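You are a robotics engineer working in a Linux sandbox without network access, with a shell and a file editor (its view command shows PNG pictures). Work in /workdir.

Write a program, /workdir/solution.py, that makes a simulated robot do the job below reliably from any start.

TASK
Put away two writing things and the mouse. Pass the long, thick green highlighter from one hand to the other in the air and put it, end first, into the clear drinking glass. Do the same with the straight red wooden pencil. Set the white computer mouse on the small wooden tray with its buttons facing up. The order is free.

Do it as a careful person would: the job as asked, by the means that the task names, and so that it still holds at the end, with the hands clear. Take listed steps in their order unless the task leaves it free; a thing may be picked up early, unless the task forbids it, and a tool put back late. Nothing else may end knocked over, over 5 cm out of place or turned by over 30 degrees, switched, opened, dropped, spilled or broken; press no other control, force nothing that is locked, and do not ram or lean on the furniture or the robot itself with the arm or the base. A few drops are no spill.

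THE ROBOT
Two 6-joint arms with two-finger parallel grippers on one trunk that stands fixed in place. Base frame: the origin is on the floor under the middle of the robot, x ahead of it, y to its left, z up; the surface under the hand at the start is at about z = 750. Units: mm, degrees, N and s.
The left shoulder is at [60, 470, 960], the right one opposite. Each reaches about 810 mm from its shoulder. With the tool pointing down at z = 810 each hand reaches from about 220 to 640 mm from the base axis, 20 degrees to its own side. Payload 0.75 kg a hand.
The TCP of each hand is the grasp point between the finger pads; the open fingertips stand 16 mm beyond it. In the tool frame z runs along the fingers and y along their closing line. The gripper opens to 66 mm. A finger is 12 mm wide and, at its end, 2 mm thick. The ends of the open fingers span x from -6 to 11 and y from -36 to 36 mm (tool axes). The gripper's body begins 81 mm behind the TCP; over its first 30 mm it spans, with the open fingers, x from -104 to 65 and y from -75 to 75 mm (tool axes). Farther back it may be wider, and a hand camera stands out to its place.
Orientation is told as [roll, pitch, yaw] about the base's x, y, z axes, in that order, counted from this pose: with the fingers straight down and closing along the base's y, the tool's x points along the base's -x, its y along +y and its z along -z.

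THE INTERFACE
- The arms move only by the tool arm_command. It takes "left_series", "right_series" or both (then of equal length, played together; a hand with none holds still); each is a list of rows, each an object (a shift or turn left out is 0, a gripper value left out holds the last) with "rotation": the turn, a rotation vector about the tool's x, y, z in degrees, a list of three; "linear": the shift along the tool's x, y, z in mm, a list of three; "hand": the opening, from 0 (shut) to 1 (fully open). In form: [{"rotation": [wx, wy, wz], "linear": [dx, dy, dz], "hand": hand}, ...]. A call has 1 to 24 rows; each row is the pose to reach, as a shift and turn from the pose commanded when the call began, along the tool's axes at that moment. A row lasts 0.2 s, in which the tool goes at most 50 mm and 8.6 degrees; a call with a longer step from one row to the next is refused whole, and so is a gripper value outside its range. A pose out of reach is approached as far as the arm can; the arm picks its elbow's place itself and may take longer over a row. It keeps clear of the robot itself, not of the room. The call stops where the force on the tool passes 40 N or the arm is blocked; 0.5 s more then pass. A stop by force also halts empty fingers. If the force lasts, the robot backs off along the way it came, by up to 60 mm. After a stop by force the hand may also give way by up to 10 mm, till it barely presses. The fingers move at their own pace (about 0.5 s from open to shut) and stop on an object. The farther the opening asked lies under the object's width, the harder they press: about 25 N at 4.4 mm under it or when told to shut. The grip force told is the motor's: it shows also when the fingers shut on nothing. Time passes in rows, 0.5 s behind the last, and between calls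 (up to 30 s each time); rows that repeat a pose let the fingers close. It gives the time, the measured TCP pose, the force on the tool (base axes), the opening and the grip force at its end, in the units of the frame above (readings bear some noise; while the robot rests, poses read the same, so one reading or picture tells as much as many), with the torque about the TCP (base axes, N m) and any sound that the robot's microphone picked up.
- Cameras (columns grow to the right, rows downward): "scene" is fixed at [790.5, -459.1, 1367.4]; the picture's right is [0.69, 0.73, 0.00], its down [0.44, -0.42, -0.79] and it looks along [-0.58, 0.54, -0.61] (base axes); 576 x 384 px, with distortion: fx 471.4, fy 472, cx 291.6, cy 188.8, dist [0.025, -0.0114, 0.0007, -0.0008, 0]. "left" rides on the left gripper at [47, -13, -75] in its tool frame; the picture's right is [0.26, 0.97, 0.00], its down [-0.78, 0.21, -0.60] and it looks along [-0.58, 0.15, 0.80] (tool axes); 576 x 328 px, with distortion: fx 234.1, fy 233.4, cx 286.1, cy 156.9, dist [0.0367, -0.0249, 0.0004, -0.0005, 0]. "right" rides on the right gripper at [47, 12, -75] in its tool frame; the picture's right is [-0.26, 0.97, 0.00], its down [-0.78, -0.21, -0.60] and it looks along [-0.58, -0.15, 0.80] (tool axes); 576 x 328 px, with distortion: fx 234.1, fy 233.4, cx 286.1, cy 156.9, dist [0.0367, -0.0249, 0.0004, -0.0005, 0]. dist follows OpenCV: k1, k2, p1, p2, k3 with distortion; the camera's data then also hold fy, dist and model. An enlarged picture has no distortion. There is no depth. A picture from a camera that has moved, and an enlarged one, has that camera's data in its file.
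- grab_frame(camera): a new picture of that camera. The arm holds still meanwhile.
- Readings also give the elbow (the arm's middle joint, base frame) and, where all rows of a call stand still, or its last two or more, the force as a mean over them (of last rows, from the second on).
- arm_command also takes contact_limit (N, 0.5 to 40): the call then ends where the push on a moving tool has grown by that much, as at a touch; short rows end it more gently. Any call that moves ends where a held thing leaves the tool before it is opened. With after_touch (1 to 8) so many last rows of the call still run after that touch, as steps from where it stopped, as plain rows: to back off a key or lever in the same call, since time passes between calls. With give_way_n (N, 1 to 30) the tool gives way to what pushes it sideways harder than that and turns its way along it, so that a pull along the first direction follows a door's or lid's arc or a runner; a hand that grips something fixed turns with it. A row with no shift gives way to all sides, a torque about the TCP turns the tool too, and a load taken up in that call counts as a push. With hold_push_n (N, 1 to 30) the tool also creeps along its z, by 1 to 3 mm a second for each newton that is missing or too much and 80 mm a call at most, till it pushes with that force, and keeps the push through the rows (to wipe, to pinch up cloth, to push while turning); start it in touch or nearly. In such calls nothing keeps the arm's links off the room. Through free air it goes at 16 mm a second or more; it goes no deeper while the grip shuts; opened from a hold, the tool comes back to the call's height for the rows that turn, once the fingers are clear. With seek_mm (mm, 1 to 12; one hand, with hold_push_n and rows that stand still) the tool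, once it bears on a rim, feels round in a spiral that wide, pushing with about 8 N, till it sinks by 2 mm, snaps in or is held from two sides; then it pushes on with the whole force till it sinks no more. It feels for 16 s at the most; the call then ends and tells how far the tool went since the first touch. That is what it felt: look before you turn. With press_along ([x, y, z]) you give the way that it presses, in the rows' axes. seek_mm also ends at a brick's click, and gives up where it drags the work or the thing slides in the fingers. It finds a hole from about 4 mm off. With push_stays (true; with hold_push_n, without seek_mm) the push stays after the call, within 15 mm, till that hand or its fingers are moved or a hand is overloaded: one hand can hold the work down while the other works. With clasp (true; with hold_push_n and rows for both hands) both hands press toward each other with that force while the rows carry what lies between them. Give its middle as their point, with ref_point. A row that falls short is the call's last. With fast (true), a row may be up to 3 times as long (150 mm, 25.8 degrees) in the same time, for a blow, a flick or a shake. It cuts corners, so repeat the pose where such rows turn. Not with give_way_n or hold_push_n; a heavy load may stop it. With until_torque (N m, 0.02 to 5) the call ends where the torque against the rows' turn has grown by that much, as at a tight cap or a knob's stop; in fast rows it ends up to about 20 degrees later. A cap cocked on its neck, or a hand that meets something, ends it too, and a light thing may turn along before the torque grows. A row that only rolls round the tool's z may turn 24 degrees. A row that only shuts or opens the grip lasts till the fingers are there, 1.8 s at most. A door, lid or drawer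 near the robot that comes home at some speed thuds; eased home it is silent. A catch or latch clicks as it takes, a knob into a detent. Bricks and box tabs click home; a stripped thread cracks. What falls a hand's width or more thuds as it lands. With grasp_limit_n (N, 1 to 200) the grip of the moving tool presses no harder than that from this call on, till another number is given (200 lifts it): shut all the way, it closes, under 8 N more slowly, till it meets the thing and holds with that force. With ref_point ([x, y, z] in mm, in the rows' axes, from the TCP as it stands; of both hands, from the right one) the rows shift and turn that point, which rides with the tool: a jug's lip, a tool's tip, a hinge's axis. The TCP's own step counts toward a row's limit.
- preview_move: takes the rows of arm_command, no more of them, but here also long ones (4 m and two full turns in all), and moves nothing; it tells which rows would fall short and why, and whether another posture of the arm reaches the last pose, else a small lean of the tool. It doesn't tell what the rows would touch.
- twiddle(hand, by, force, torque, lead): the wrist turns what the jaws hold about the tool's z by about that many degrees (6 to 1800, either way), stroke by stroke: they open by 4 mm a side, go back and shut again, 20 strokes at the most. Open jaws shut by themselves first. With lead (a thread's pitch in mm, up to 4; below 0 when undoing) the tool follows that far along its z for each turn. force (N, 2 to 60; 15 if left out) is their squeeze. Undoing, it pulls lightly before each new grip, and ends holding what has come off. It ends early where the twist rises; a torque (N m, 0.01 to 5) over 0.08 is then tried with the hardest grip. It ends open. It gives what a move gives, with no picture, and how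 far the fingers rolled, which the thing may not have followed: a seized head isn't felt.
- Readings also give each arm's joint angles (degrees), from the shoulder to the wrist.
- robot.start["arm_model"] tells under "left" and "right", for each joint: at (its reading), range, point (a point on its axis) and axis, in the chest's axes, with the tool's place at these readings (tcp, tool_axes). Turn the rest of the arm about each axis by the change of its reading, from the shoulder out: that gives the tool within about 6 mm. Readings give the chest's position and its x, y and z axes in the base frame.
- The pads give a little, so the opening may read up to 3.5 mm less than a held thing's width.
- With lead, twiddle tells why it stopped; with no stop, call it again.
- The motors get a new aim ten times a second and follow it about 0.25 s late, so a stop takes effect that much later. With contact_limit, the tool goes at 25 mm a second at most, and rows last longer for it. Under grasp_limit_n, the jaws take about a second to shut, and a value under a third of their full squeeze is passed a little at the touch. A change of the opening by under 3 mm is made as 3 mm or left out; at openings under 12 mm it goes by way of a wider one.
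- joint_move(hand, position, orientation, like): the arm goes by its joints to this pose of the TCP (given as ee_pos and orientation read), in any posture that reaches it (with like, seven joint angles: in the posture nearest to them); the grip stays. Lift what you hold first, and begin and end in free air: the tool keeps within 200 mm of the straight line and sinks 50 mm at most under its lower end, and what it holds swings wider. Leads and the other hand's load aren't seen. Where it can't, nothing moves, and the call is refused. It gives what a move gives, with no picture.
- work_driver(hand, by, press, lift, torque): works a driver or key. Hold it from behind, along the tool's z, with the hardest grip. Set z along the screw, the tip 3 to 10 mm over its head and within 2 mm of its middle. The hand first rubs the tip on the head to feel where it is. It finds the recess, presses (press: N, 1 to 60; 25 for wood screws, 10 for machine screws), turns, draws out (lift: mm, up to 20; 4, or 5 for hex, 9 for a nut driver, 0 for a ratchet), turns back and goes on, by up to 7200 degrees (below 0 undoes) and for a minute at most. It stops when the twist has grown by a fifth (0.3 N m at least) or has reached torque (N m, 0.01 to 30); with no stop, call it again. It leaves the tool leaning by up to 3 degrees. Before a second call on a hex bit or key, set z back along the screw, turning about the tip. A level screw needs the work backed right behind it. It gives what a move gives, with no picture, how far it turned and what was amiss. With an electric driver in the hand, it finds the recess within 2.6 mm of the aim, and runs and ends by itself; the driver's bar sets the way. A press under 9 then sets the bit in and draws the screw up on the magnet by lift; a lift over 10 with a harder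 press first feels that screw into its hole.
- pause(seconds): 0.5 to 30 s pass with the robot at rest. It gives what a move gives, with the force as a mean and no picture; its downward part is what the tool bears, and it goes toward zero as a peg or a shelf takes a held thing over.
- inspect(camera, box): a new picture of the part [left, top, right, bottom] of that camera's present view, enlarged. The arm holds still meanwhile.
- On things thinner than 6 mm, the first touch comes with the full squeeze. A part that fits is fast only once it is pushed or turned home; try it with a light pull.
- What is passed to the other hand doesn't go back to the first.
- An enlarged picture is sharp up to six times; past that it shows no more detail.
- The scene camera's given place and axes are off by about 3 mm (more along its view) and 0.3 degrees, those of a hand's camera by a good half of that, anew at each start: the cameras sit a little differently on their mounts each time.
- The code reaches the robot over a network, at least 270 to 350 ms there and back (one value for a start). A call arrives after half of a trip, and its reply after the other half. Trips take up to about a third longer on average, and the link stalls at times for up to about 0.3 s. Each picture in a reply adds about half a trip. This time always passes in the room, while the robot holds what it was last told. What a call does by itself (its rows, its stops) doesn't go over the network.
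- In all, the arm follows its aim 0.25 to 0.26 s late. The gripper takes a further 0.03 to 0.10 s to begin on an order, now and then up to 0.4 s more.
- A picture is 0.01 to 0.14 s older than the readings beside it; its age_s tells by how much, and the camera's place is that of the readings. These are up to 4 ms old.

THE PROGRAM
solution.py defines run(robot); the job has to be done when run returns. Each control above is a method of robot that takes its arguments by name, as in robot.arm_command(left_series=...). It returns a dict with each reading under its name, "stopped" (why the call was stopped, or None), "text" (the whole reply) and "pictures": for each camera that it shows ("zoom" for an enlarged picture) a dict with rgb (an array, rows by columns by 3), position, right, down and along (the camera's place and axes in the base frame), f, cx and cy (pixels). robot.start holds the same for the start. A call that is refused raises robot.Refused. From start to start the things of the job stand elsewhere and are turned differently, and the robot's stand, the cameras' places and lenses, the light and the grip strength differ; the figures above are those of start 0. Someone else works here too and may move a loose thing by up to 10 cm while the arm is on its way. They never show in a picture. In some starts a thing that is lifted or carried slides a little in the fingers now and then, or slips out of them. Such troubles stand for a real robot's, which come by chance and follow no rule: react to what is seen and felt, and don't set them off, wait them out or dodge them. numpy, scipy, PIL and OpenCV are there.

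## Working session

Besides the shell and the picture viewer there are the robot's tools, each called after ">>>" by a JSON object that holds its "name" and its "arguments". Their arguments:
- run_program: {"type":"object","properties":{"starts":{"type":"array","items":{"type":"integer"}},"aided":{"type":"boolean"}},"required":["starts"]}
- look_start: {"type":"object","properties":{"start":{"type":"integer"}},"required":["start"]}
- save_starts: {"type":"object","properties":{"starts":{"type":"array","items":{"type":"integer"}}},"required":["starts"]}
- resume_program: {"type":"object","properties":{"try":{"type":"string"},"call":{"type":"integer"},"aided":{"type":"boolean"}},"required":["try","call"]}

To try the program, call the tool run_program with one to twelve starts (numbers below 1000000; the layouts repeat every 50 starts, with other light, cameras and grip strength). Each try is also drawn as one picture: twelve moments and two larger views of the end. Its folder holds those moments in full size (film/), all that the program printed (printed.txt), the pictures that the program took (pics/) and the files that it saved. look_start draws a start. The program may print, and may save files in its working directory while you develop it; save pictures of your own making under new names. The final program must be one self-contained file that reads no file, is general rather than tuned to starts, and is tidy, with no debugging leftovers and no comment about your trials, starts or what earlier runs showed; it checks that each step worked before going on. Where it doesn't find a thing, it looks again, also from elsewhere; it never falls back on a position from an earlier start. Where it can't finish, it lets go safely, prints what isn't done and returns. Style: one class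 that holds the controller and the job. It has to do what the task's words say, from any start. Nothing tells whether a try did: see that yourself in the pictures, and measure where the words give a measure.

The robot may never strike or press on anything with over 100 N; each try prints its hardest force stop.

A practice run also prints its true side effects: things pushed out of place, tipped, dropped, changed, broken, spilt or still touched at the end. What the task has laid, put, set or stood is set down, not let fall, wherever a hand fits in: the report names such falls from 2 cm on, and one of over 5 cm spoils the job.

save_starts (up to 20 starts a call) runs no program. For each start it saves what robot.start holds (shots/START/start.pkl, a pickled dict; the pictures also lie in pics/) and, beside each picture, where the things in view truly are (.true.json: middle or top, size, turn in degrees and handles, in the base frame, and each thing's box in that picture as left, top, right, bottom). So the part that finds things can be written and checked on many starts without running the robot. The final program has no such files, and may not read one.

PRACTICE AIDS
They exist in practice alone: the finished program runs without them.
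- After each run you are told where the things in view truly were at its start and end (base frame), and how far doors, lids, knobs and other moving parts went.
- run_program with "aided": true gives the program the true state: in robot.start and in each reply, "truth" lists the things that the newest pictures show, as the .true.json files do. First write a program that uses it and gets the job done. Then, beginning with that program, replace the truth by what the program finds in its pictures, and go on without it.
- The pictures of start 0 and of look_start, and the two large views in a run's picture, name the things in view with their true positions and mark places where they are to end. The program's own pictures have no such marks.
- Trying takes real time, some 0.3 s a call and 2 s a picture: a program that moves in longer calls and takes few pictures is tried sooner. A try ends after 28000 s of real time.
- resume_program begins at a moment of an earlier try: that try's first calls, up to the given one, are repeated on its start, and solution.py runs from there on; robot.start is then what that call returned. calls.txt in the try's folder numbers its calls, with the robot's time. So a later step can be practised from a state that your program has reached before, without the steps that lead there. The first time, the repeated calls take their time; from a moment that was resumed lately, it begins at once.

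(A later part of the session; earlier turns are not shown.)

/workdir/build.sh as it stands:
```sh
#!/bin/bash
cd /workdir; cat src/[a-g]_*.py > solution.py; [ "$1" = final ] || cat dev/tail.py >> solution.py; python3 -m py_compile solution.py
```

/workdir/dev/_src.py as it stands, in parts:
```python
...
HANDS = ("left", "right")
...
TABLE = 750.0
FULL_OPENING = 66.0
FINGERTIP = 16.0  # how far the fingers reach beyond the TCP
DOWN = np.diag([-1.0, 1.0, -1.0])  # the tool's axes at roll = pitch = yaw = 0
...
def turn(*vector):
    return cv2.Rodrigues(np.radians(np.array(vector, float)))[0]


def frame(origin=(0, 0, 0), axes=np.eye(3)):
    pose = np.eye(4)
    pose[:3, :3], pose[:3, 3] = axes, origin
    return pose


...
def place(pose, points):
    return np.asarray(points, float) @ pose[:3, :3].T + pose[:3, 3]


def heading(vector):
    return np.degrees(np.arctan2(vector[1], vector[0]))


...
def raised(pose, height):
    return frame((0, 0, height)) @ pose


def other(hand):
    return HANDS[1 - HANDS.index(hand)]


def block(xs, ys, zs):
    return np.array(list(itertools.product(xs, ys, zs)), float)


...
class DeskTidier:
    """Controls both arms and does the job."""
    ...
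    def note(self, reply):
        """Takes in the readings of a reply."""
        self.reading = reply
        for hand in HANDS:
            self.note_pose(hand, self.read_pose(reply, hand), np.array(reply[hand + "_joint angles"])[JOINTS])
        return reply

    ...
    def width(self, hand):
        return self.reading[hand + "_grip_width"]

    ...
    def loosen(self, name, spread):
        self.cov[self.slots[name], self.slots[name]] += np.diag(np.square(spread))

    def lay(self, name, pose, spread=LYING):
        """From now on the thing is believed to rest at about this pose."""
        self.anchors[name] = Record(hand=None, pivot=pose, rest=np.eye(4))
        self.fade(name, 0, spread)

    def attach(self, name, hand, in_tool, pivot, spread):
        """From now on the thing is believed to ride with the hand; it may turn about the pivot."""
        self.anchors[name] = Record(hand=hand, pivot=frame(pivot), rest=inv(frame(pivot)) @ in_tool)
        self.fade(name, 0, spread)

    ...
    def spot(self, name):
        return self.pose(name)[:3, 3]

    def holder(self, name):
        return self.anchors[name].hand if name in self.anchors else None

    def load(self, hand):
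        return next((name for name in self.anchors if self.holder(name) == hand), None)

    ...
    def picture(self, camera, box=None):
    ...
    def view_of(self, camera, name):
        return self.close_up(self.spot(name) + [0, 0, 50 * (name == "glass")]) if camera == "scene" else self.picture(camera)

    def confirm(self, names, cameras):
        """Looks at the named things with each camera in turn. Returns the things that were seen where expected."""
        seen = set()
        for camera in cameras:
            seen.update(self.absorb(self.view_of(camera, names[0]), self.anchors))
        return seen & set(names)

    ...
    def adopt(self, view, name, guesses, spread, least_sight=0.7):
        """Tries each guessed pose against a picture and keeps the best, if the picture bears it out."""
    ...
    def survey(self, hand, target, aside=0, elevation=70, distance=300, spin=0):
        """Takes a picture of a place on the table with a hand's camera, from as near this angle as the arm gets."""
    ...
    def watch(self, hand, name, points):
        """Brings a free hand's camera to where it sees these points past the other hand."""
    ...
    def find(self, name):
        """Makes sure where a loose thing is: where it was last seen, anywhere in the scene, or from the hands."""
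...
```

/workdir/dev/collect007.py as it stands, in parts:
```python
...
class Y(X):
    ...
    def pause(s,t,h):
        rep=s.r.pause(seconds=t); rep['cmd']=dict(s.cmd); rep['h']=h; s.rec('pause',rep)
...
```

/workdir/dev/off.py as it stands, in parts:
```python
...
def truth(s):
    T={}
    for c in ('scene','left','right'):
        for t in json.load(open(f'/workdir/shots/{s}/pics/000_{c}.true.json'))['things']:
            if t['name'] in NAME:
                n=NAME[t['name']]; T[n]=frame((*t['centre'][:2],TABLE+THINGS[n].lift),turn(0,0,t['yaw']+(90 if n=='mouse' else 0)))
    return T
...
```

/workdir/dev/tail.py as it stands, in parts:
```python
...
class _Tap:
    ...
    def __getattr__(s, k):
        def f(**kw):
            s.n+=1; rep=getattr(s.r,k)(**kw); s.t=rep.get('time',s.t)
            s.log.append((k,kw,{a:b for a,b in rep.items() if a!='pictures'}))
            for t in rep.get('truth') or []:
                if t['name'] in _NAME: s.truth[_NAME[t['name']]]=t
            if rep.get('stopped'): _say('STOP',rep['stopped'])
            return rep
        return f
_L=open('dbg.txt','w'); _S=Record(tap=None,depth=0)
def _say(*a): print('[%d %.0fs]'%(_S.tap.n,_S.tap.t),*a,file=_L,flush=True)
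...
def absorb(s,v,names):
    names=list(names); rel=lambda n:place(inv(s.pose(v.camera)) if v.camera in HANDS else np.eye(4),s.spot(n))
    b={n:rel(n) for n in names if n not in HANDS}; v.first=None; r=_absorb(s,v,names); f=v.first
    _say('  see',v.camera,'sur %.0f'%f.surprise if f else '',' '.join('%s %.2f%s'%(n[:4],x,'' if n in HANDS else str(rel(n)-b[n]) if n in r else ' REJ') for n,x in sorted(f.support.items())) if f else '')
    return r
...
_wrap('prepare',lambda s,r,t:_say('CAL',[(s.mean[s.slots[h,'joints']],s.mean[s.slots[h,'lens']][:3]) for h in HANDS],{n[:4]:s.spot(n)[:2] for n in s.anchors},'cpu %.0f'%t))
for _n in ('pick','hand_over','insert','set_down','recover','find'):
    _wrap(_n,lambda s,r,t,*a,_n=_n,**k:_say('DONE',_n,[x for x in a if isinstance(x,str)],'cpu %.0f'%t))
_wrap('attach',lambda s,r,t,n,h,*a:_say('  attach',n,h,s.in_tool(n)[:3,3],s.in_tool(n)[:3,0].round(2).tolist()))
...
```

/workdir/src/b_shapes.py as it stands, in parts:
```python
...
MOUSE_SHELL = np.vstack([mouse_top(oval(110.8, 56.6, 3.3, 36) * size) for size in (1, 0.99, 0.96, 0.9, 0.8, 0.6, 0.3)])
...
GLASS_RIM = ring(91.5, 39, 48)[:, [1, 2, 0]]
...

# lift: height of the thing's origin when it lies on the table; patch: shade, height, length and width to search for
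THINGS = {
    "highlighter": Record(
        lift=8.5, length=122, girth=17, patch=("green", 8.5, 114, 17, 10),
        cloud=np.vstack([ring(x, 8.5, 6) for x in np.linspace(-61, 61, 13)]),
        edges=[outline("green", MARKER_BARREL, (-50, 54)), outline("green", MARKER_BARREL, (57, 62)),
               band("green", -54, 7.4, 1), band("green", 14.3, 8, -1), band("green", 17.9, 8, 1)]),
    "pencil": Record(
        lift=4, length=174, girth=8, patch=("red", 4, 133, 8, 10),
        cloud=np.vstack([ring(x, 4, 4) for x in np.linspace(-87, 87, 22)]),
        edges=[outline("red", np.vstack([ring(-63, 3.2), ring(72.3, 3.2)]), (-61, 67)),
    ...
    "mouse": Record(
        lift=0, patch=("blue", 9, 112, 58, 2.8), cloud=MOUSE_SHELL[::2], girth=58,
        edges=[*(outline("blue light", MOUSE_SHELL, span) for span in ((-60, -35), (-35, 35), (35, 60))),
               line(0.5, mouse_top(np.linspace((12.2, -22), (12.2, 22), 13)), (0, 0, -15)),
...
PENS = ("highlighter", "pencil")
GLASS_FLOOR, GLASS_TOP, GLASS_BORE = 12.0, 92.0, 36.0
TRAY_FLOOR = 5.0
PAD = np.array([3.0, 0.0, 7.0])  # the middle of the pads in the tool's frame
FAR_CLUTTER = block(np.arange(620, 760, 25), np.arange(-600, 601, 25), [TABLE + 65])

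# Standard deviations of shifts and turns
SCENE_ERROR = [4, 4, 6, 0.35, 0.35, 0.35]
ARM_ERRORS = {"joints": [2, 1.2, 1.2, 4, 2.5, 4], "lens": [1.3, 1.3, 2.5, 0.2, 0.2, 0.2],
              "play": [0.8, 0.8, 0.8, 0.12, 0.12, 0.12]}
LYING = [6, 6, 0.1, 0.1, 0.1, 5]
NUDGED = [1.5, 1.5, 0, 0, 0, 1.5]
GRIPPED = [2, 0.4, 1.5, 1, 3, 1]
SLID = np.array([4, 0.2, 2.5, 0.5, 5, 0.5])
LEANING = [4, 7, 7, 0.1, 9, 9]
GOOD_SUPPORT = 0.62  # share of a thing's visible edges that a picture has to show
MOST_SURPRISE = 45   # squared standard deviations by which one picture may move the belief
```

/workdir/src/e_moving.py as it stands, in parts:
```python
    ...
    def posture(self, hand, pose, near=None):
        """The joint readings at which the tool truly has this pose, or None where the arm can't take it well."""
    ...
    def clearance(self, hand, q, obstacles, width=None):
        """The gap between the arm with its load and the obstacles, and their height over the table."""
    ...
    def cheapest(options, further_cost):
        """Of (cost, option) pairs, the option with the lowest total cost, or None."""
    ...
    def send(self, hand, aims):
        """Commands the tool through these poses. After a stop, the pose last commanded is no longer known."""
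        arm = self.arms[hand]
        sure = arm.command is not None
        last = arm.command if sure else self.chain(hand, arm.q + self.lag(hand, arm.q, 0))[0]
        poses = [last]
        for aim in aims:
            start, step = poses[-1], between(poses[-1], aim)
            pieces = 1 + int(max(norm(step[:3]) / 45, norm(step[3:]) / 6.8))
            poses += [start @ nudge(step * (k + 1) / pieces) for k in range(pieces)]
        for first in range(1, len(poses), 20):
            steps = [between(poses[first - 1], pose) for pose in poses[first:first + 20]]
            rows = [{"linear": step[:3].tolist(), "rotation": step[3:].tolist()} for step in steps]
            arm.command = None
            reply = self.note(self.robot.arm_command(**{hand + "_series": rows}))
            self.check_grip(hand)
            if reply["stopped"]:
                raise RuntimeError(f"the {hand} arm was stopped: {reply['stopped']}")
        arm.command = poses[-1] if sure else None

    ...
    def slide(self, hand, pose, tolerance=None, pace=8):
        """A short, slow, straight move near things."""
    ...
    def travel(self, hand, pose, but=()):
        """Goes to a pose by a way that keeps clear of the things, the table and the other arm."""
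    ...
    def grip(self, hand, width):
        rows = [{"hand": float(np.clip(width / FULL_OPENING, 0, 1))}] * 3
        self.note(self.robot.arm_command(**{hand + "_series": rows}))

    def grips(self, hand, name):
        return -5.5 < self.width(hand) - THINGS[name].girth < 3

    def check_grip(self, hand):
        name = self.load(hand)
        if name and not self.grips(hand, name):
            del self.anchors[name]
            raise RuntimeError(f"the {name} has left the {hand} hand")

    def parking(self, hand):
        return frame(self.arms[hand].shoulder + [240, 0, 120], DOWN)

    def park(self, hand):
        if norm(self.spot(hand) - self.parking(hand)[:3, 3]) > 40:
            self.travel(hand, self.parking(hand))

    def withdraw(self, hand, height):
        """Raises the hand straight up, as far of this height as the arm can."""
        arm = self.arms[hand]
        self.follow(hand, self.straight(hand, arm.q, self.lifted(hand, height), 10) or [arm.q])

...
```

View /tmp/m.png

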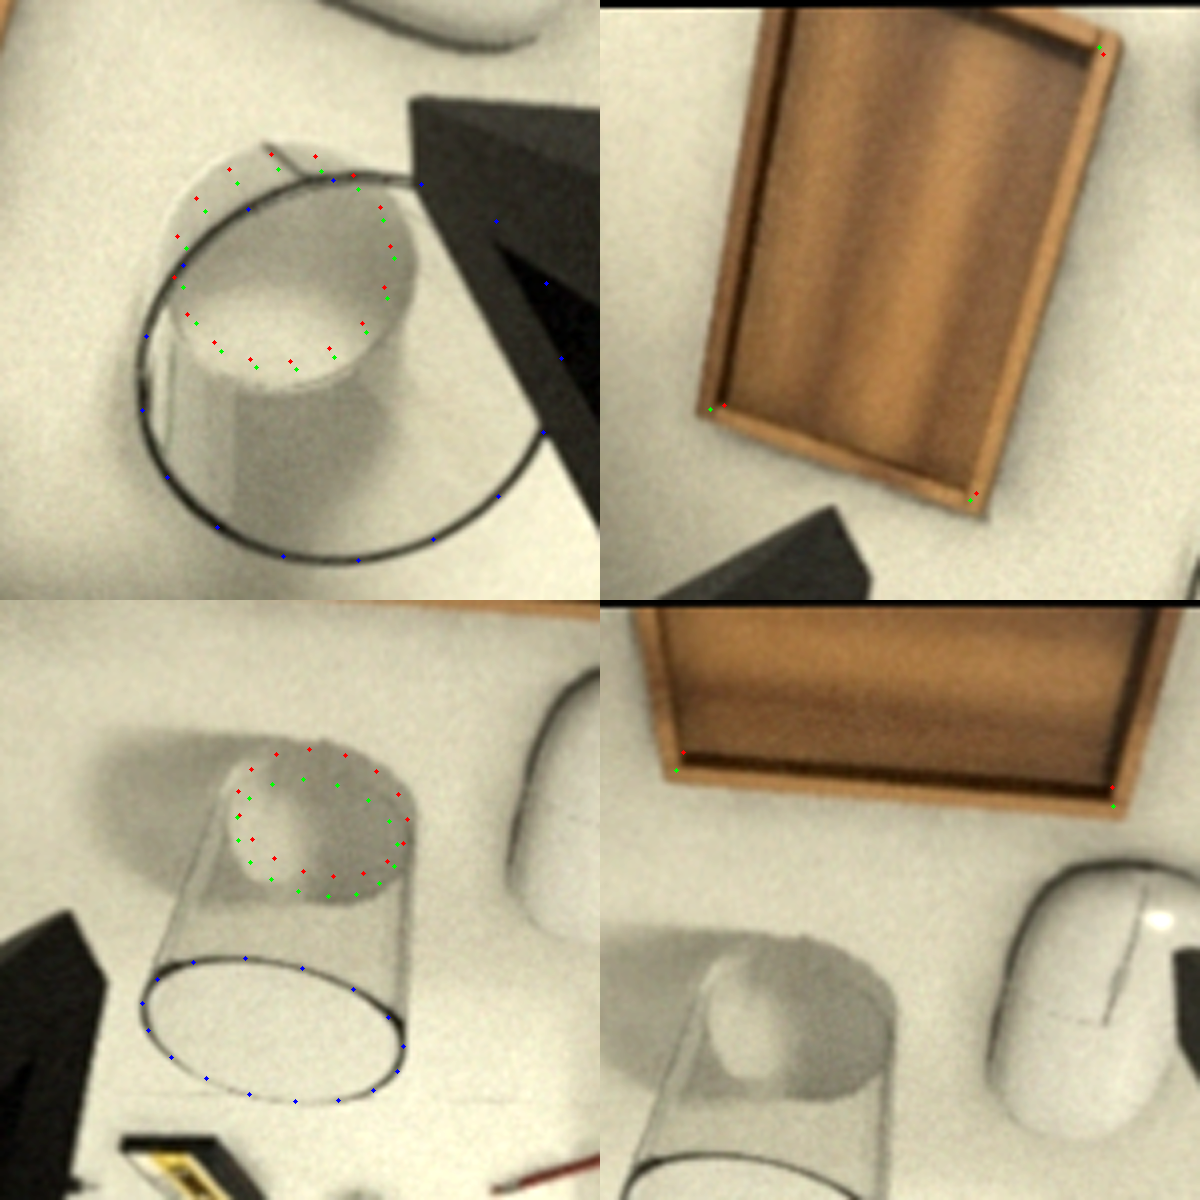

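```bash
cd /workdir && python3 - <<'E'
import re
p='src/b_shapes.py'; s=open(p).read()
s=s.replace('''        lift=8.5, length=122, girth=17, patch=("green", 8.5, 114, 17, 10),
''','''        lift=8.5, length=122, girth=17, opening=31, grips=(-25, 25), stub=18, patch=("green", 8.5, 114, 17, 10),
''')
s=s.replace('''        lift=4, length=174, girth=8, patch=("red", 4, 133, 8, 10),
''','''        lift=4, length=174, girth=8, opening=22, grips=(-25, 25), stub=28, patch=("red", 4, 133, 8, 10),
''')
s=s.replace('''        lift=0, patch=("blue", 9, 112, 58, 2.8), cloud=MOUSE_SHELL[::2], girth=58,
''','''        lift=0, girth=58, opening=66, grips=(-4, -4), patch=("blue", 9, 112, 58, 2.8), cloud=MOUSE_SHELL[::2],
''')
s=s.replace('''# lift: height of the thing's origin when it lies on the table; patch: shade, height, length and width to search for
''','''# lift: height of the thing's origin when it lies on the table
# opening: of the fingers, to pick it up; grips: where along it they close, for either way round
# stub: how much of a pen stays behind the fingers of the hand that takes it over
# patch: shade, height, length, width and squareness of the outline to search for
''')
s=s.replace('''GLASS_FLOOR, GLASS_TOP, GLASS_BORE = 12.0, 92.0, 36.0
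TRAY_FLOOR = 5.0
''','''HOMES = {"mouse": "tray", "highlighter": "glass", "pencil": "glass"}
GLASS_FLOOR, GLASS_TOP = 12.0, 92.0
FLOOR_BORE, TOP_BORE = 31.0, 37.0  # the glass's inner radii
TRAY_SEAT = 8.0  # between the tray's floor and its rim, on which the ends of the mouse come to rest
''')
s=s.replace('''LEANING = [4, 7, 7, 0.1, 9, 9]
''','''LEANING = [4, 7, 7, 0.1, 9, 9]
SEATED = [4, 4, 3, 2, 3, 4]
''')
open(p,'w').write(s)
p='src/e_moving.py'; s=open(p).read()
s=s.replace('''            self.check_grip(hand)
''','''            self.check_grips()
''')
s=s.replace('''    def check_grip(self, hand):
        name = self.load(hand)
        if name and not self.grips(hand, name):
            del self.anchors[name]
            raise RuntimeError(f"the {name} has left the {hand} hand")
''','''    def check_grips(self):
        for hand in HANDS:
            name = self.load(hand)
            if name and not self.grips(hand, name):
                del self.anchors[name]
                raise RuntimeError(f"the {name} has left the {hand} hand")
''')
open(p,'w').write(s)
E
cat > src/g_job.py <<'E'

    def verify(self, names, cameras):
        """Measures the named things anew, allowing for a nudge or a slide. Raises if one of them isn't seen."""
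        missing = list(names)
        for leeway in (1, 3):
            for name in missing:
                self.loosen(name, leeway * np.array(SLID if self.holder(name) else NUDGED))
            seen = self.confirm(names, cameras)
            missing = [name for name in missing if name not in seen]
            if not missing:
                return
            self.note(self.robot.pause(seconds=0.5))
            self.check_grips()
        raise RuntimeError(f"the {missing[0]} is not where it was expected")

    # ------------------------------------------------------------ picking up and setting down

    @staticmethod
    def grasps(name):
        """Tool poses in the frame of a lying thing, with the fingertips on the table, and what their tilt costs."""
        thing = THINGS[name]
        rolls = (0, -5, 5, -11, 11) if name in PENS else (0,)
        for (flip, x), pitch, roll in itertools.product(zip((0, 180), thing.grips), (0, -10, 10, -21, 21, -32, 32), rolls):
            axes = turn(0, 0, flip) @ turn(roll, 0, 0) @ turn(0, pitch, 0) @ DOWN
            rise = (block((-6, 6), (-thing.opening / 2 - 2, thing.opening / 2 + 2), [0]) @ axes[2]).max()
            tips = np.array([x, 0, 0]) + axes[:, 2] * (rise - thing.lift) / axes[2, 2]
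            yield abs(pitch) / 16 + abs(roll) / 4, frame(tips - axes @ (PAD[0], 0, FINGERTIP), axes)

    def plan_grasp(self, name, hands, onward_cost):
        """The best hand and grasp for a lying thing, counting what is to be done with it afterwards."""
        obstacles = {hand: self.obstacles(hand, [name, other(hand)]) for hand in hands}

        def cost(option):
            hand, grasp = option
            total = sum(self.cost(hand, raised(self.pose(name) @ grasp, height), obstacles[hand],
                                  THINGS[name].opening, least_gap=3) for height in (0, HOVER)) / 2
            return total + onward_cost(hand, inv(grasp)) if total < np.inf else total

        best = self.cheapest([(tilt, (hand, grasp)) for hand in hands for tilt, grasp in self.grasps(name)], cost)
        if best is None:
            raise RuntimeError(f"the {name} can't be grasped where it lies")
        return best

    def take(self, name, hand):
        """Checks that the fingers have shut on the thing, which lines it up between them."""
        self.grip(hand, 0)
        if not self.grips(hand, name):
            raise RuntimeError(f"the {hand} hand missed the {name}")
        in_tool = inv(self.pose(hand)) @ self.pose(name)
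        along, across = in_tool[:3, 0] * (1, 0, 1), np.array([0, np.copysign(1, in_tool[1, 1]), 0])
        along /= norm(along)
        self.attach(name, hand, frame(in_tool[:3, 3] * (1, 0, 1), np.c_[along, across, np.cross(along, across)]),
                    PAD, GRIPPED)

    def pick(self, name, hand, grasp):
        self.park(other(hand))
        self.grip(hand, FULL_OPENING)
        self.travel(hand, raised(self.pose(name) @ grasp, HOVER))
        self.verify([name], [hand])
        self.grip(hand, THINGS[name].opening)
        for height, tolerance in ((22, 1.5), (4, 1.2)):
            self.slide(hand, raised(self.pose(name) @ grasp, height), tolerance)
            self.verify([name], [hand])
        self.slide(hand, raised(self.pose(name) @ grasp, -1.5))
        self.take(name, hand)
        self.withdraw(hand, CARRY)
        self.verify([name], [hand])

    def release(self, name, spread):
        """Opens the fingers a little; the thing stays about where it is."""
        hand, pose = self.holder(name), self.pose(name)
        self.lay(name, pose, spread)
        self.grip(hand, THINGS[name].opening)

    def rest_cost(self, hand, in_tool, rest, obstacles):
        return sum(self.cost(hand, raised(rest @ inv(in_tool), height), obstacles) for height in (0, CARRY)) / 2

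    def set_aside(self, name):
        """Sets a held thing down on a free part of the table that both hands reach."""
        hand, in_tool, thing = self.holder(name), self.in_tool(name), THINGS[name]
        self.park(other(hand))
        obstacles = self.obstacles(hand)
        leans = [(0, 0), (0, 180), (12, 180), (24, 180)] if name in PENS else [(0, 0)]
        end = self.far_end(name) if name in PENS else np.eye(4)
        options = []
        for x, y, yaw, (pitch, roll) in itertools.product((340, 375, 410, 445), range(-120, 121, 30), range(0, 360, 30), leans):
            rest = frame(axes=turn(0, 0, yaw) @ turn(0, pitch, 0) @ turn(roll, 0, 0)) @ inv(end)
            rest[:3, 3] = x, y, TABLE + thing.lift + rest[2, 3]
            far = max(norm(rest[:2, 3] - arm.shoulder[:2]) for arm in self.arms.values())
            options.append((max(0, far - 560) / 15 + pitch / 4 + norm(rest[:3, 3] - self.spot(name)) / 200, rest))
        rest = self.cheapest(options, lambda rest: self.rest_cost(hand, in_tool, rest, obstacles))
        if rest is None:
            raise RuntimeError(f"there is no free place for the {name}")
        self.travel(hand, raised(rest @ inv(in_tool), CARRY))
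        self.slide(hand, raised(rest @ inv(self.in_tool(name)), -1), pace=5)
        self.release(name, LYING)
        self.withdraw(hand, 70)
        self.lay(name, frame((*rest[:2, 3], TABLE + thing.lift), turn(0, 0, heading(rest[:3, 0]))))

    # ------------------------------------------------------------ the mouse

    def seats(self):
        return [self.pose("tray") @ frame((0, 0, TRAY_SEAT), turn(0, 0, flip)) for flip in (0, 180)]

    def seat_costs(self, hand, in_tool):
        obstacles = self.obstacles(hand, ["mouse", "tray", other(hand)])
        return [self.rest_cost(hand, in_tool, seat, obstacles) for seat in self.seats()]

    def put_mouse(self):
        """Sets the mouse on the tray; or on the table between the hands, where the same hand can't reach both."""
        self.find("tray")
        if not self.holder("mouse"):
            self.find("mouse")
            onward = lambda hand, in_tool: min(*self.seat_costs(hand, in_tool), RELAY_COST)
            self.pick("mouse", *self.plan_grasp("mouse", HANDS, onward))
        hand = self.holder("mouse")
        costs = self.seat_costs(hand, self.in_tool("mouse"))
        if min(costs) == np.inf:
            return self.set_aside("mouse")
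        aim = lambda height: raised(self.seats()[np.argmin(costs)] @ inv(self.in_tool("mouse")), height)
        self.travel(hand, aim(CARRY - TRAY_SEAT))
        self.verify(["mouse", "tray"], [hand, "scene"])
        self.slide(hand, aim(10), 1.5)
        self.verify(["mouse", "tray"], [hand, "scene"])
        self.slide(hand, aim(-1), pace=4)
        self.release("mouse", SEATED)
        self.withdraw(hand, 70)
        self.check_home("mouse", hand)

    # ------------------------------------------------------------ the pens

    def far_end(self, name, in_tool=None):
        """A frame at the end of a held pen that is far from the fingers, in the pen's own; x leads out of the pen."""
        in_tool = self.in_tool(name) if in_tool is None else in_tool
        out = np.sign(in_tool[:3, 0] @ (in_tool[:3, 3] - PAD)) * np.array([1, 0, 0])
        up = np.cross(out, in_tool[1, :3])
        up /= norm(up)
        return frame(out * THINGS[name].length / 2, np.c_[out, np.cross(up, out), up])

    def plan_meeting(self, name):
        """Where the giving hand holds the pen out, and the taking hand's pose in the pen's frame."""
        giver, end, in_tool = self.holder(name), self.far_end(name), self.in_tool(name)
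        taker, side = other(giver), np.sign(self.arms[giver].shoulder[1])
        around = self.obstacles(giver, [taker])
        options = []
        for x, y, height, yaw, roll, twist in itertools.product(
                (370, 330, 410), (-40, 10, -90), (125, 165, 210), (-90, -70, -110, -50, -130), (-45, -20, 0, 20, 45), (-90, 90)):
            pen = frame((x, y * side, TABLE + height), turn(0, 0, yaw * side) @ turn(roll, 0, 0)) @ inv(end)
            clasp = end @ frame((-THINGS[name].stub, 0, 0), turn(twist, 0, 0) @ turn(0, -135, 0)) @ frame(-PAD)
            if (pen @ clasp)[2, 2] < 0.1:
                options.append((abs(x - 370) / 80 + abs(y + 40) / 100 + height / 60, (pen, clasp)))

        def cost(option):
            pen, clasp = option
            q = self.posture(giver, pen @ inv(in_tool))
            if q is None or self.posture(taker, pen @ clasp) is None:
                return np.inf
            obstacles = self.obstacles(taker, [name], q)
            return (self.cost(giver, pen @ inv(in_tool), around, least_gap=15)
                    + max(self.cost(taker, pen @ clasp @ frame((0, 0, -back)), obstacles, FULL_OPENING, least_gap=10)
                          for back in (0, BACK_OFF)))

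        return self.cheapest(options, cost)

    def hand_over(self, name):
        giver = self.holder(name)
        taker = other(giver)
        self.park(taker)
        plan = self.plan_meeting(name)
        if plan is None:
            self.set_aside(name)
            raise RuntimeError(f"the {name} can't be passed the way it is held")
        meeting, clasp = plan
        aim = lambda back: self.pose(name) @ clasp @ frame((0, 0, -back))
        self.grip(taker, FULL_OPENING)
        self.travel(giver, meeting @ inv(self.in_tool(name)))
        self.verify([name], [giver, "scene"])
        self.travel(taker, aim(BACK_OFF))
        for back in (22, 0, 0):
            self.verify([name], [taker, giver])
            self.slide(taker, aim(back), 1.5)
        self.take(name, taker)
        self.takers[name] = taker
        self.grip(giver, 45)
        self.slide(giver, self.pose(giver) @ frame((0, 0, -BACK_OFF)))
        self.verify([name], [giver, taker])
        self.park(giver)

    def ways_in(self, name):
        """Frames for a pen's lower end, from the foot of the glass, with costs for little room and little lean."""
        radius, glass = THINGS[name].girth / 2, self.spot("glass")
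        others = [place(self.pose(pen), THINGS[pen].cloud) - glass for pen in PENS if pen in self.done and pen in self.anchors]
        for azimuth, aside, half in itertools.product(range(0, 360, 30), (0, -14, 14, -19, 19), (14, 7)):
            lean = np.degrees(np.arctan2(2 * half, GLASS_TOP - GLASS_FLOOR))
            way = frame(axes=turn(0, 0, azimuth)) @ frame((-half, aside, GLASS_FLOOR + 2), turn(0, 90 + lean, 0))
            line_ = place(way, block(np.linspace(-THINGS[name].length, 0, 40), [0], [0]))
            walls = min(FLOOR_BORE + 3, TOP_BORE - 2) - np.hypot(half, aside)
            gap = min([walls] + [cdist(line_, cloud).min() for cloud in others]) - radius
            if gap > 0:
                for spin in range(0, 360, 30):
                    yield max(0, 11 - gap) / 2 + (20 - lean) / 8, way @ frame(axes=turn(spin, 0, 0))

    def plan_insertion(self, name, hand, in_tool):
        """The best frame for the pen's lower end, from the foot of the glass, or None."""
        obstacles = self.obstacles(hand, [name, other(hand)])
        tool = lambda way, back: frame(self.spot("glass")) @ way @ frame((-back, 0, 0)) @ inv(in_tool @ self.far_end(name, in_tool))
        return self.cheapest(self.ways_in(name), lambda way: sum(
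            self.cost(hand, tool(way, back), obstacles, THINGS[name].opening, least_gap=2) for back in (0, OVER_RIM)) / 2)

    def insert(self, name):
        hand, end = self.holder(name), self.far_end(name)
        self.find("glass")
        way = self.plan_insertion(name, hand, self.in_tool(name))
        if way is None:
            self.set_aside(name)
            raise RuntimeError(f"the {name} can't be put into the glass the way it is held")
        aim = lambda back: frame(self.spot("glass")) @ way @ frame((-back, 0, 0)) @ inv(self.in_tool(name) @ end)
        self.park(other(hand))
        self.travel(hand, aim(OVER_RIM))
        self.watch(other(hand), name, np.vstack([place(self.pose("glass"), GLASS_RIM), place(self.pose(name), THINGS[name].cloud)]))
        for back, tolerance in ((OVER_RIM - 20, 2.5), (12, 2.5), (0, None)):
            self.verify([name, "glass"], [other(hand), "scene"])
            self.slide(hand, aim(back), tolerance)
        self.release(name, LEANING)
        self.slide(hand, self.pose(hand) @ frame((0, 0, -BACK_OFF)))
        self.check_home(name, other(hand))

    def put_pen(self, name):
        """Picks a pen up, passes it to the other hand unless that has had it already, and puts it into the glass."""
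        if not self.holder(name):
            self.find("glass")
            self.find(name)
            if name in self.takers:
                hand = self.takers[name]
                onward = lambda hand, in_tool: np.inf if self.plan_insertion(name, hand, in_tool) is None else 0
            else:
                hand = max(HANDS, key=lambda hand: norm(self.arms[hand].shoulder - self.spot("glass")))
                onward = lambda hand, in_tool: 0
            self.pick(name, *self.plan_grasp(name, [hand], onward))
        if name not in self.takers:
            self.hand_over(name)
        self.insert(name)

    # ------------------------------------------------------------ checking and recovering

    def home_poses(self, name):
        """The poses in which a thing may rest where it is to end."""
        if name == "mouse":
            return self.seats()
        radius = THINGS[name].girth / 2
        lean = np.degrees(np.arctan2(FLOOR_BORE + TOP_BORE - 2 * radius - 4, GLASS_TOP - GLASS_FLOOR))
        middle = frame((radius + 2 - FLOOR_BORE, 0, GLASS_FLOOR + radius / 2), turn(0, lean - 90, 0)) @ frame((THINGS[name].length / 2, 0, 0))
        return [frame(self.spot("glass"), turn(0, 0, azimuth)) @ middle @ frame(axes=turn(0, 0, flip))
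                for azimuth in range(0, 360, 30) for flip in (0, 180)]

    def is_home(self, name):
        pose = inv(self.pose(HOMES[name])) @ self.pose(name)
        if name == "mouse":
            return abs(pose[0, 3]) < 15 and abs(pose[1, 3]) < 13 and abs(pose[0, 0]) > 0.95 and pose[2, 2] > 0.96
        low, high = sorted(place(pose, block(np.array([-1, 1]) * THINGS[name].length / 2, [0], [0])), key=lambda end: end[2])
        if not low[2] < 35 < GLASS_TOP < high[2]:
            return False
        mouth = low + (high - low) * (GLASS_TOP - low[2]) / (high[2] - low[2])
        return max(norm(low[:2]), norm(mouth[:2])) < TOP_BORE + 4

    def seen_home(self, name, view):
        self.anchors.pop(name, None)
        self.loosen(HOMES[name], NUDGED)
        self.absorb(view, self.anchors)
        spread = SEATED if name == "mouse" else LEANING
        return self.adopt(view, name, self.home_poses(name), spread, least_sight=0.4) and self.is_home(name)

    def check_home(self, name, hand):
        """Counts a thing as done only if a picture shows it resting in its place. Looks from several sides."""
        home = HOMES[name]
        self.done.discard(name)

        def views():
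            yield self.picture(hand)
            for each in HANDS:
                self.park(each)
            yield self.view_of("scene", home)
            nearest = min(HANDS, key=lambda each: norm(self.arms[each].shoulder - self.spot(home)))
            for aside in (0, 35, -35):
                yield self.survey(nearest, self.spot(home) + (0, 0, 40), aside, 60)

        if not any(self.seen_home(name, view) for view in views()):
            self.anchors.pop(name, None)
            raise RuntimeError(f"the {name} is not seen at the {home}")
        self.done.add(name)

    def recover(self):
        """Brings the hands away from the things; an empty hand opens first."""
        for hand in HANDS:
            if not self.load(hand) and self.width(hand) < 20:
                self.grip(hand, 24)
        for hand in sorted(HANDS, key=lambda hand: bool(self.load(hand))):
            if self.load(hand):
                continue
            if norm(self.spot(hand) - self.parking(hand)[:3, 3]) > 40:
                self.slide(hand, self.pose(hand) @ frame((0, 0, -BACK_OFF)))
                self.park(hand)

    def attempt(self, step, *arguments):
        """Runs a step, and tells whether it went through."""
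        try:
            step(*arguments)
            return True
        except (RuntimeError, self.robot.Refused) as trouble:
            print(trouble)
            return False

    def work(self):
        self.attempt(self.prepare)
        for name in HOMES:
            for _ in range(ATTEMPTS):
                if name in self.done:
                    break
                if not (self.attempt(self.put_mouse) if name == "mouse" else self.attempt(self.put_pen, name)):
                    self.attempt(self.recover)
            if self.holder(name):
                self.attempt(self.set_aside, name)
        for hand in HANDS:
            self.attempt(self.park, hand)
        left = [name for name in HOMES if name not in self.done]
        print("Not done: " + ", ".join(left) if left else "All three things are put away.")


def run(robot):
    DeskTidier(robot).work()
E
python3 - <<'E'
p='/workdir/src/b_shapes.py'; s=open(p).read()
s=s.replace('''
# Standard deviations of shifts and turns
''','''
HOVER = 45      # height of the fingertips for the look before a grasp
CARRY = 36      # height at which a thing is carried over the table
BACK_OFF = 55   # how far a hand stays back from a pen before it takes it and after it lets go
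OVER_RIM = 120  # from the floor of the glass to where a pen's lower end starts its way in
RELAY_COST = 7  # of setting the mouse down half way for the other hand
ATTEMPTS = 4    # for each thing

# Standard deviations of shifts and turns
''')
open(p,'w').write(s)
p='/workdir/dev/tail.py'; s=open(p).read()
s=s.replace("for _n in ('pick','hand_over','insert','set_down','recover','find'):","for _n in ('pick','hand_over','insert','set_aside','recover','find','put_mouse','check_home','verify','plan_meeting','plan_grasp'):")
s=s.replace("lambda s,r,t,*a,_n=_n,**k:_say('DONE',_n,[x for x in a if isinstance(x,str)],'cpu %.0f'%t))","lambda s,r,t,*a,_n=_n,**k:_n=='verify' or _say('DONE',_n,[x for x in a if isinstance(x,str)],'cpu %.0f'%t))")
s=s.replace("""    return r
DeskTidier.absorb=absorb""","""    for n in r:
        if n in s.anchors and s.holder(n):
            p=s.in_tool(n); t=_S.tap.truth.get(n)
            _say('     held',n[:4],p[:3,3],'ang %.1f'%np.degrees(np.arctan2(p[2,0],p[0,0])),('map-truth',s.spot(n)+s.pose(n)[:3,2]*10.5*(n=='mouse')-t['centre']) if t else '')
    return r
DeskTidier.absorb=absorb""")
open(p,'w').write(s)
E
./build.sh
cat > dev/k2.py <<'E'
from off import *
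for S in map(int,sys.argv[1:]):
    st=pickle.load(open(f'/workdir/shots/{S}/start.pkl','rb')); c=DeskTidier(Record(start=st)); T=truth(S)
    for k in T: c.lay(k,T[k])
    for h in HANDS: c.arms[h].q=c.posture(h,c.parking(h))
    t=time.time(); out=[]
    try:
        h,g=c.plan_grasp('mouse',HANDS,lambda hand,it:min(*c.seat_costs(hand,it),RELAY_COST))
        out.append('mouse %s tilt %d q %s seat %s %.1fs'%(h,np.degrees(np.arccos(-g[2,2])),c.posture(h,c.pose('mouse')@g).round().astype(int),np.round(c.seat_costs(h,inv(g)),1),time.time()-t))
    except RuntimeError as e: out.append(str(e))
    c.lay('mouse',c.seats()[0])
    for n in PENS:
      try:
        t=time.time(); h,g=c.plan_grasp(n,['left'],lambda *a:0); c.arms[h].q=c.posture(h,c.pose(n)@g)
        o='%s tilt %d q %s'%(n[:4],np.degrees(np.arccos(-g[2,2])),c.arms[h].q.round().astype(int))
        c.attach(n,h,inv(g),PAD,GRIPPED); c.reading=dict(c.reading,left_grip_width=THINGS[n].girth)
        pen,clasp=c.plan_meeting(n); e=pen@c.far_end(n); o+=' | meet %s yaw %d qg %s qt %s %.1fs'%(e[:3,3].round(),heading(e[:3,0]),c.posture(h,pen@g).round().astype(int),c.posture('right',pen@clasp).round().astype(int),time.time()-t)
        c.arms[h].q=c.posture(h,c.parking(h)); c.attach(n,'right',inv(clasp),PAD,GRIPPED); t=time.time()
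        way=c.plan_insertion(n,'right',inv(clasp)); W=frame(c.spot('glass'))@way@inv(c.far_end(n))
        q=c.posture('right',W@clasp)
        o+=' | ins az %d lean %d q %s gap %s %.1fs'%(heading(-way[:3,0]),np.degrees(np.arccos(-way[2,0])),q.round().astype(int),c.clearance('right',q,c.obstacles('right',[n,'left']),31).round(),time.time()-t)
        c.lay(n,max(c.home_poses(n),key=lambda p:p[:3,0]@W[:3,0])); c.done.add(n); assert c.is_home(n)
        out.append(o)
      except (RuntimeError,TypeError) as e: out.append(n+' FAIL '+str(e)); c.anchors.pop(n)
    print(S,'\n   '.join(out))
E
python3 dev/k2.py 0 1 2 3 9 18
```

```text
0 mouse right tilt 0 q [ 63  56  57   0  68 -71] seat [0.  0.7] 0.0s
   high tilt 0 q [ 35  49  70   0  61 -60] | meet [370. -40. 875.] yaw -90 qg [ 69  31  92 -56  53  13] qt [ 36  44  77  64  74 117] 0.1s | ins az 180 lean 19 q [ 65  49  72 -78  57 112] gap [13. 11.] 0.4s
   penc tilt 0 q [ 48  29 110   0  41  59] | meet [370. -90. 875.] yaw -90 qg [ 70  34  85 -53  56  10] qt [ 32  41  84  63  76 112] 0.5s | ins az 180 lean 19 q [ 42  46  55  37  61 -98] gap [ 8. 13.] 0.3s
1 mouse left tilt 21 q [ 58  41  88 -21  35  52] seat [inf inf] 0.1s
   high tilt 0 q [ 38  22 124   0  34  42] | meet [370. -40. 915.] yaw -90 qg [ 69  27  90 -52  57   7] qt [ 36  41  76  63  77 122] 1.1s | ins az 90 lean 19 q [ 44  30  88  25  46 -61] gap [14. 11.] 0.7s
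   penc tilt 0 q [48 36 97  0 47 54] | meet [410. -40. 915.] yaw -90 qg [ 63  26  92 -53  52   4] qt [ 34  48  60  61  81 128] 2.6s | ins az -90 lean 19 q [ 59  24  94 -45  55 120] gap [ 8. 13.] 0.5s
2 mouse left tilt 0 q [44 55 58  0 67 39] seat [inf inf] 0.1s
   high tilt 0 q [ 32  29 111   0  40  94] | meet [370. -90. 875.] yaw -90 qg [ 71  39  77 -52  59   7] qt [ 31  40  86  63  76 111] 0.6s | ins az 119 lean 19 q [ 41  43  66  21  48 -64] gap [10. 12.] 0.4s
   penc tilt 0 q [ 49  27 114   0  39  45] | meet [370. -90. 875.] yaw -90 qg [ 70  34  86 -53  56  10] qt [ 32  41  84  63  76 112] 0.5s | ins az -59 lean 19 q [ 25  49  64  69  64 -92] gap [ 8. 13.] 0.3s
3 mouse right tilt 0 q [ 52  44  80   0  56 -50] seat [2.4 0. ] 0.0s
   high tilt 0 q [ 32  52  63   0  64 -35] | meet [370. -40. 875.] yaw -90 qg [ 69  31  92 -56  53  13] qt [ 36  44  77  64  74 117] 0.1s | ins az -90 lean 19 q [  24   55   60   74   59 -105] gap [13. 11.] 0.3s
   penc tilt 0 q [ 44  46  77   0  58 -22] | meet [370. -40. 875.] yaw -90 qg [ 68  27  99 -57  51  15] qt [ 37  46  75  64  74 119] 0.1s | ins az -90 lean 19 q [ 22  55  53  70  63 -98] gap [ 7. 13.] 0.2s
9 mouse right tilt 0 q [39 65 38  0 77  8] seat [1.8 0. ] 0.0s
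   high tilt 0 q [ 34  56  57   0  68 118] | meet [370. -40. 875.] yaw -90 qg [ 69  31  92 -55  53  13] qt [ 36  44  77  64  74 117] 0.1s | ins az 59 lean 19 q [ 15  28  91  26  45 -60] gap [15. 11.] 0.6s
   penc tilt 0 q [ 39  41  85   0  53 -30] | meet [370. -40. 875.] yaw -90 qg [ 68  27  99 -57  51  15] qt [ 37  46  75  64  74 119] 0.1s | ins az -120 lean 19 q [ 30  23  96 -45  55 122] gap [ 8. 13.] 0.4s
18 mouse right tilt 32 q [ 42  25 130  97  18  52] seat [0.7 1.1] 0.1s
   high tilt 0 q [ 32  41  87   0  53 106] | meet [370. -40. 915.] yaw -90 qg [ 69  27  90 -52  57   7] qt [ 36  41  76  63  77 122] 1.1s | ins az 0 lean 19 q [ 48  24  99 -28  43  66] gap [14. 11.] 0.7s
   penc tilt 0 q [ 53  35  98   0  47 -88] | meet [370. -40. 915.] yaw -90 qg [ 68  23  97 -54  55   9] qt [ 37  42  74  63  76 123] 1.1s | ins az 180 lean 19 q [  32   17  106   47   51 -124] gap [ 8. 13.] 0.5s
```

>>> {"name": "run_program", "arguments": {"starts": [0], "aided": true}}

```text
start 0: the program ran to its end; ended at 663 s after 362 calls; force stops 0; side effects: cell dish was pushed out of place; cell dish was dropped, not set down; picture: runs/009_start0/film.png
truly, at the start (base frame, mm): highlighter middle [488.0, 143.0, 758.0], turned -95.0 degrees; drinking glass middle [486.0, 5.0, 796.0], turned -67.0 degrees; pencil middle [346.0, 182.0, 754.0], turned 11.0 degrees; computer mouse middle [313.0, 28.0, 761.0], turned 44.0 degrees; wooden tray middle [390.0, -161.0, 756.0], turned 4.0 degrees; menu mouse button middle [300.0, 61.0, 761.0], slid to -0.0 (shut 0.0, open 1.0); scroll wheel middle [293.0, 48.0, 763.0], turned to -0.0 degrees (shut 0.0, open 360.0); main mouse button middle [281.0, 42.0, 761.0], slid to -0.0 (shut 0.0, open 1.0); cassette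 middle [565.0, 200.0, 756.0], turned -87.0 degrees; patch lead plug middle [531.0, 307.0, 755.0], turned -11.0 degrees; recorder stop key middle [605.0, 326.0, 806.0], slid to -0.0 (shut 0.0, open 3.0); recorder forward key middle [605.0, 353.0, 806.0], slid to -0.0 (shut 0.0, open 3.0); recorder rewind key middle [605.0, 380.0, 806.0], slid to -0.0 (shut 0.0, open 3.0); recorder play key middle [605.0, 407.0, 806.0], slid to -0.0 (shut 0.0, open 3.0)
truly, at the end (base frame, mm): highlighter middle [488.0, 143.0, 758.0], turned -95.0 degrees; drinking glass middle [486.0, 5.0, 796.0], turned -67.0 degrees; pencil middle [346.0, 182.0, 754.0], turned 11.0 degrees; computer mouse middle [286.0, -479.0, 770.0], turned -89.0 degrees; wooden tray middle [284.0, -497.0, 756.0], turned -5.0 degrees; main mouse button middle [318.0, -466.0, 773.0], slid to -0.0 (shut 0.0, open 1.0); menu mouse button middle [319.0, -492.0, 768.0], slid to -0.0 (shut 0.0, open 1.0); patch lead middle [543.0, 429.0, 753.0]; recorder record key middle [605.0, 434.0, 806.0], slid to -0.0 (shut 0.0, open 3.0); patch lead plug middle [547.0, 548.0, 755.0], turned -171.0 degrees; recorder play key middle [605.0, 407.0, 806.0], slid to -0.0 (shut 0.0, open 3.0); recorder rewind key middle [605.0, 380.0, 806.0], slid to -0.0 (shut 0.0, open 3.0); recorder forward key middle [605.0, 353.0, 806.0], slid to -0.0 (shut 0.0, open 3.0); patch lead plug middle [531.0, 307.0, 755.0], turned -11.0 degrees; recorder stop key middle [605.0, 326.0, 806.0], slid to -0.0 (shut 0.0, open 3.0)
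truly, parts that move: menu mouse button slides from 0 (shut) to 1 (open) mm: -0 at the start, -0 to -0 on the way, -0 at the end; scroll wheel turns from 0 (shut) to 360 (open) degrees: -0 at the start, -0 to -0 on the way, 0 at the end; main mouse button slides from 0 (shut) to 1 (open) mm: -0 at the start, -0 to -0 on the way, -0 at the end; recorder stop key slides from 0 (shut) to 3 (open) mm: -0 at the start, -0 to -0 on the way, -0 at the end; recorder forward key slides from 0 (shut) to 3 (open) mm: -0 at the start, -0 to -0 on the way, -0 at the end; recorder rewind key slides from 0 (shut) to 3 (open) mm: -0 at the start, -0 to -0 on the way, -0 at the end; recorder play key slides from 0 (shut) to 3 (open) mm: -0 at the start, -0 to -0 on the way, -0 at the end; recorder record key slides from 0 (shut) to 3 (open) mm: -0 at the start, -0 to -0 on the way, -0 at the end
the mouse is not seen at the tray
the tray is nowhere to be seen
the tray is nowhere to be seen
the tray is nowhere to be seen
the highlighter can't be grasped where it lies
the highlighter can't be grasped where it lies
the highlighter can't be grasped where it lies
the highlighter can't be grasped where it lies
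the pencil can't be grasped where it lies
the pencil can't be grasped where it lies
the pencil can't be grasped where it lies
the pencil can't be grasped where it lies
Not done: mouse, highlighter, pencil
```

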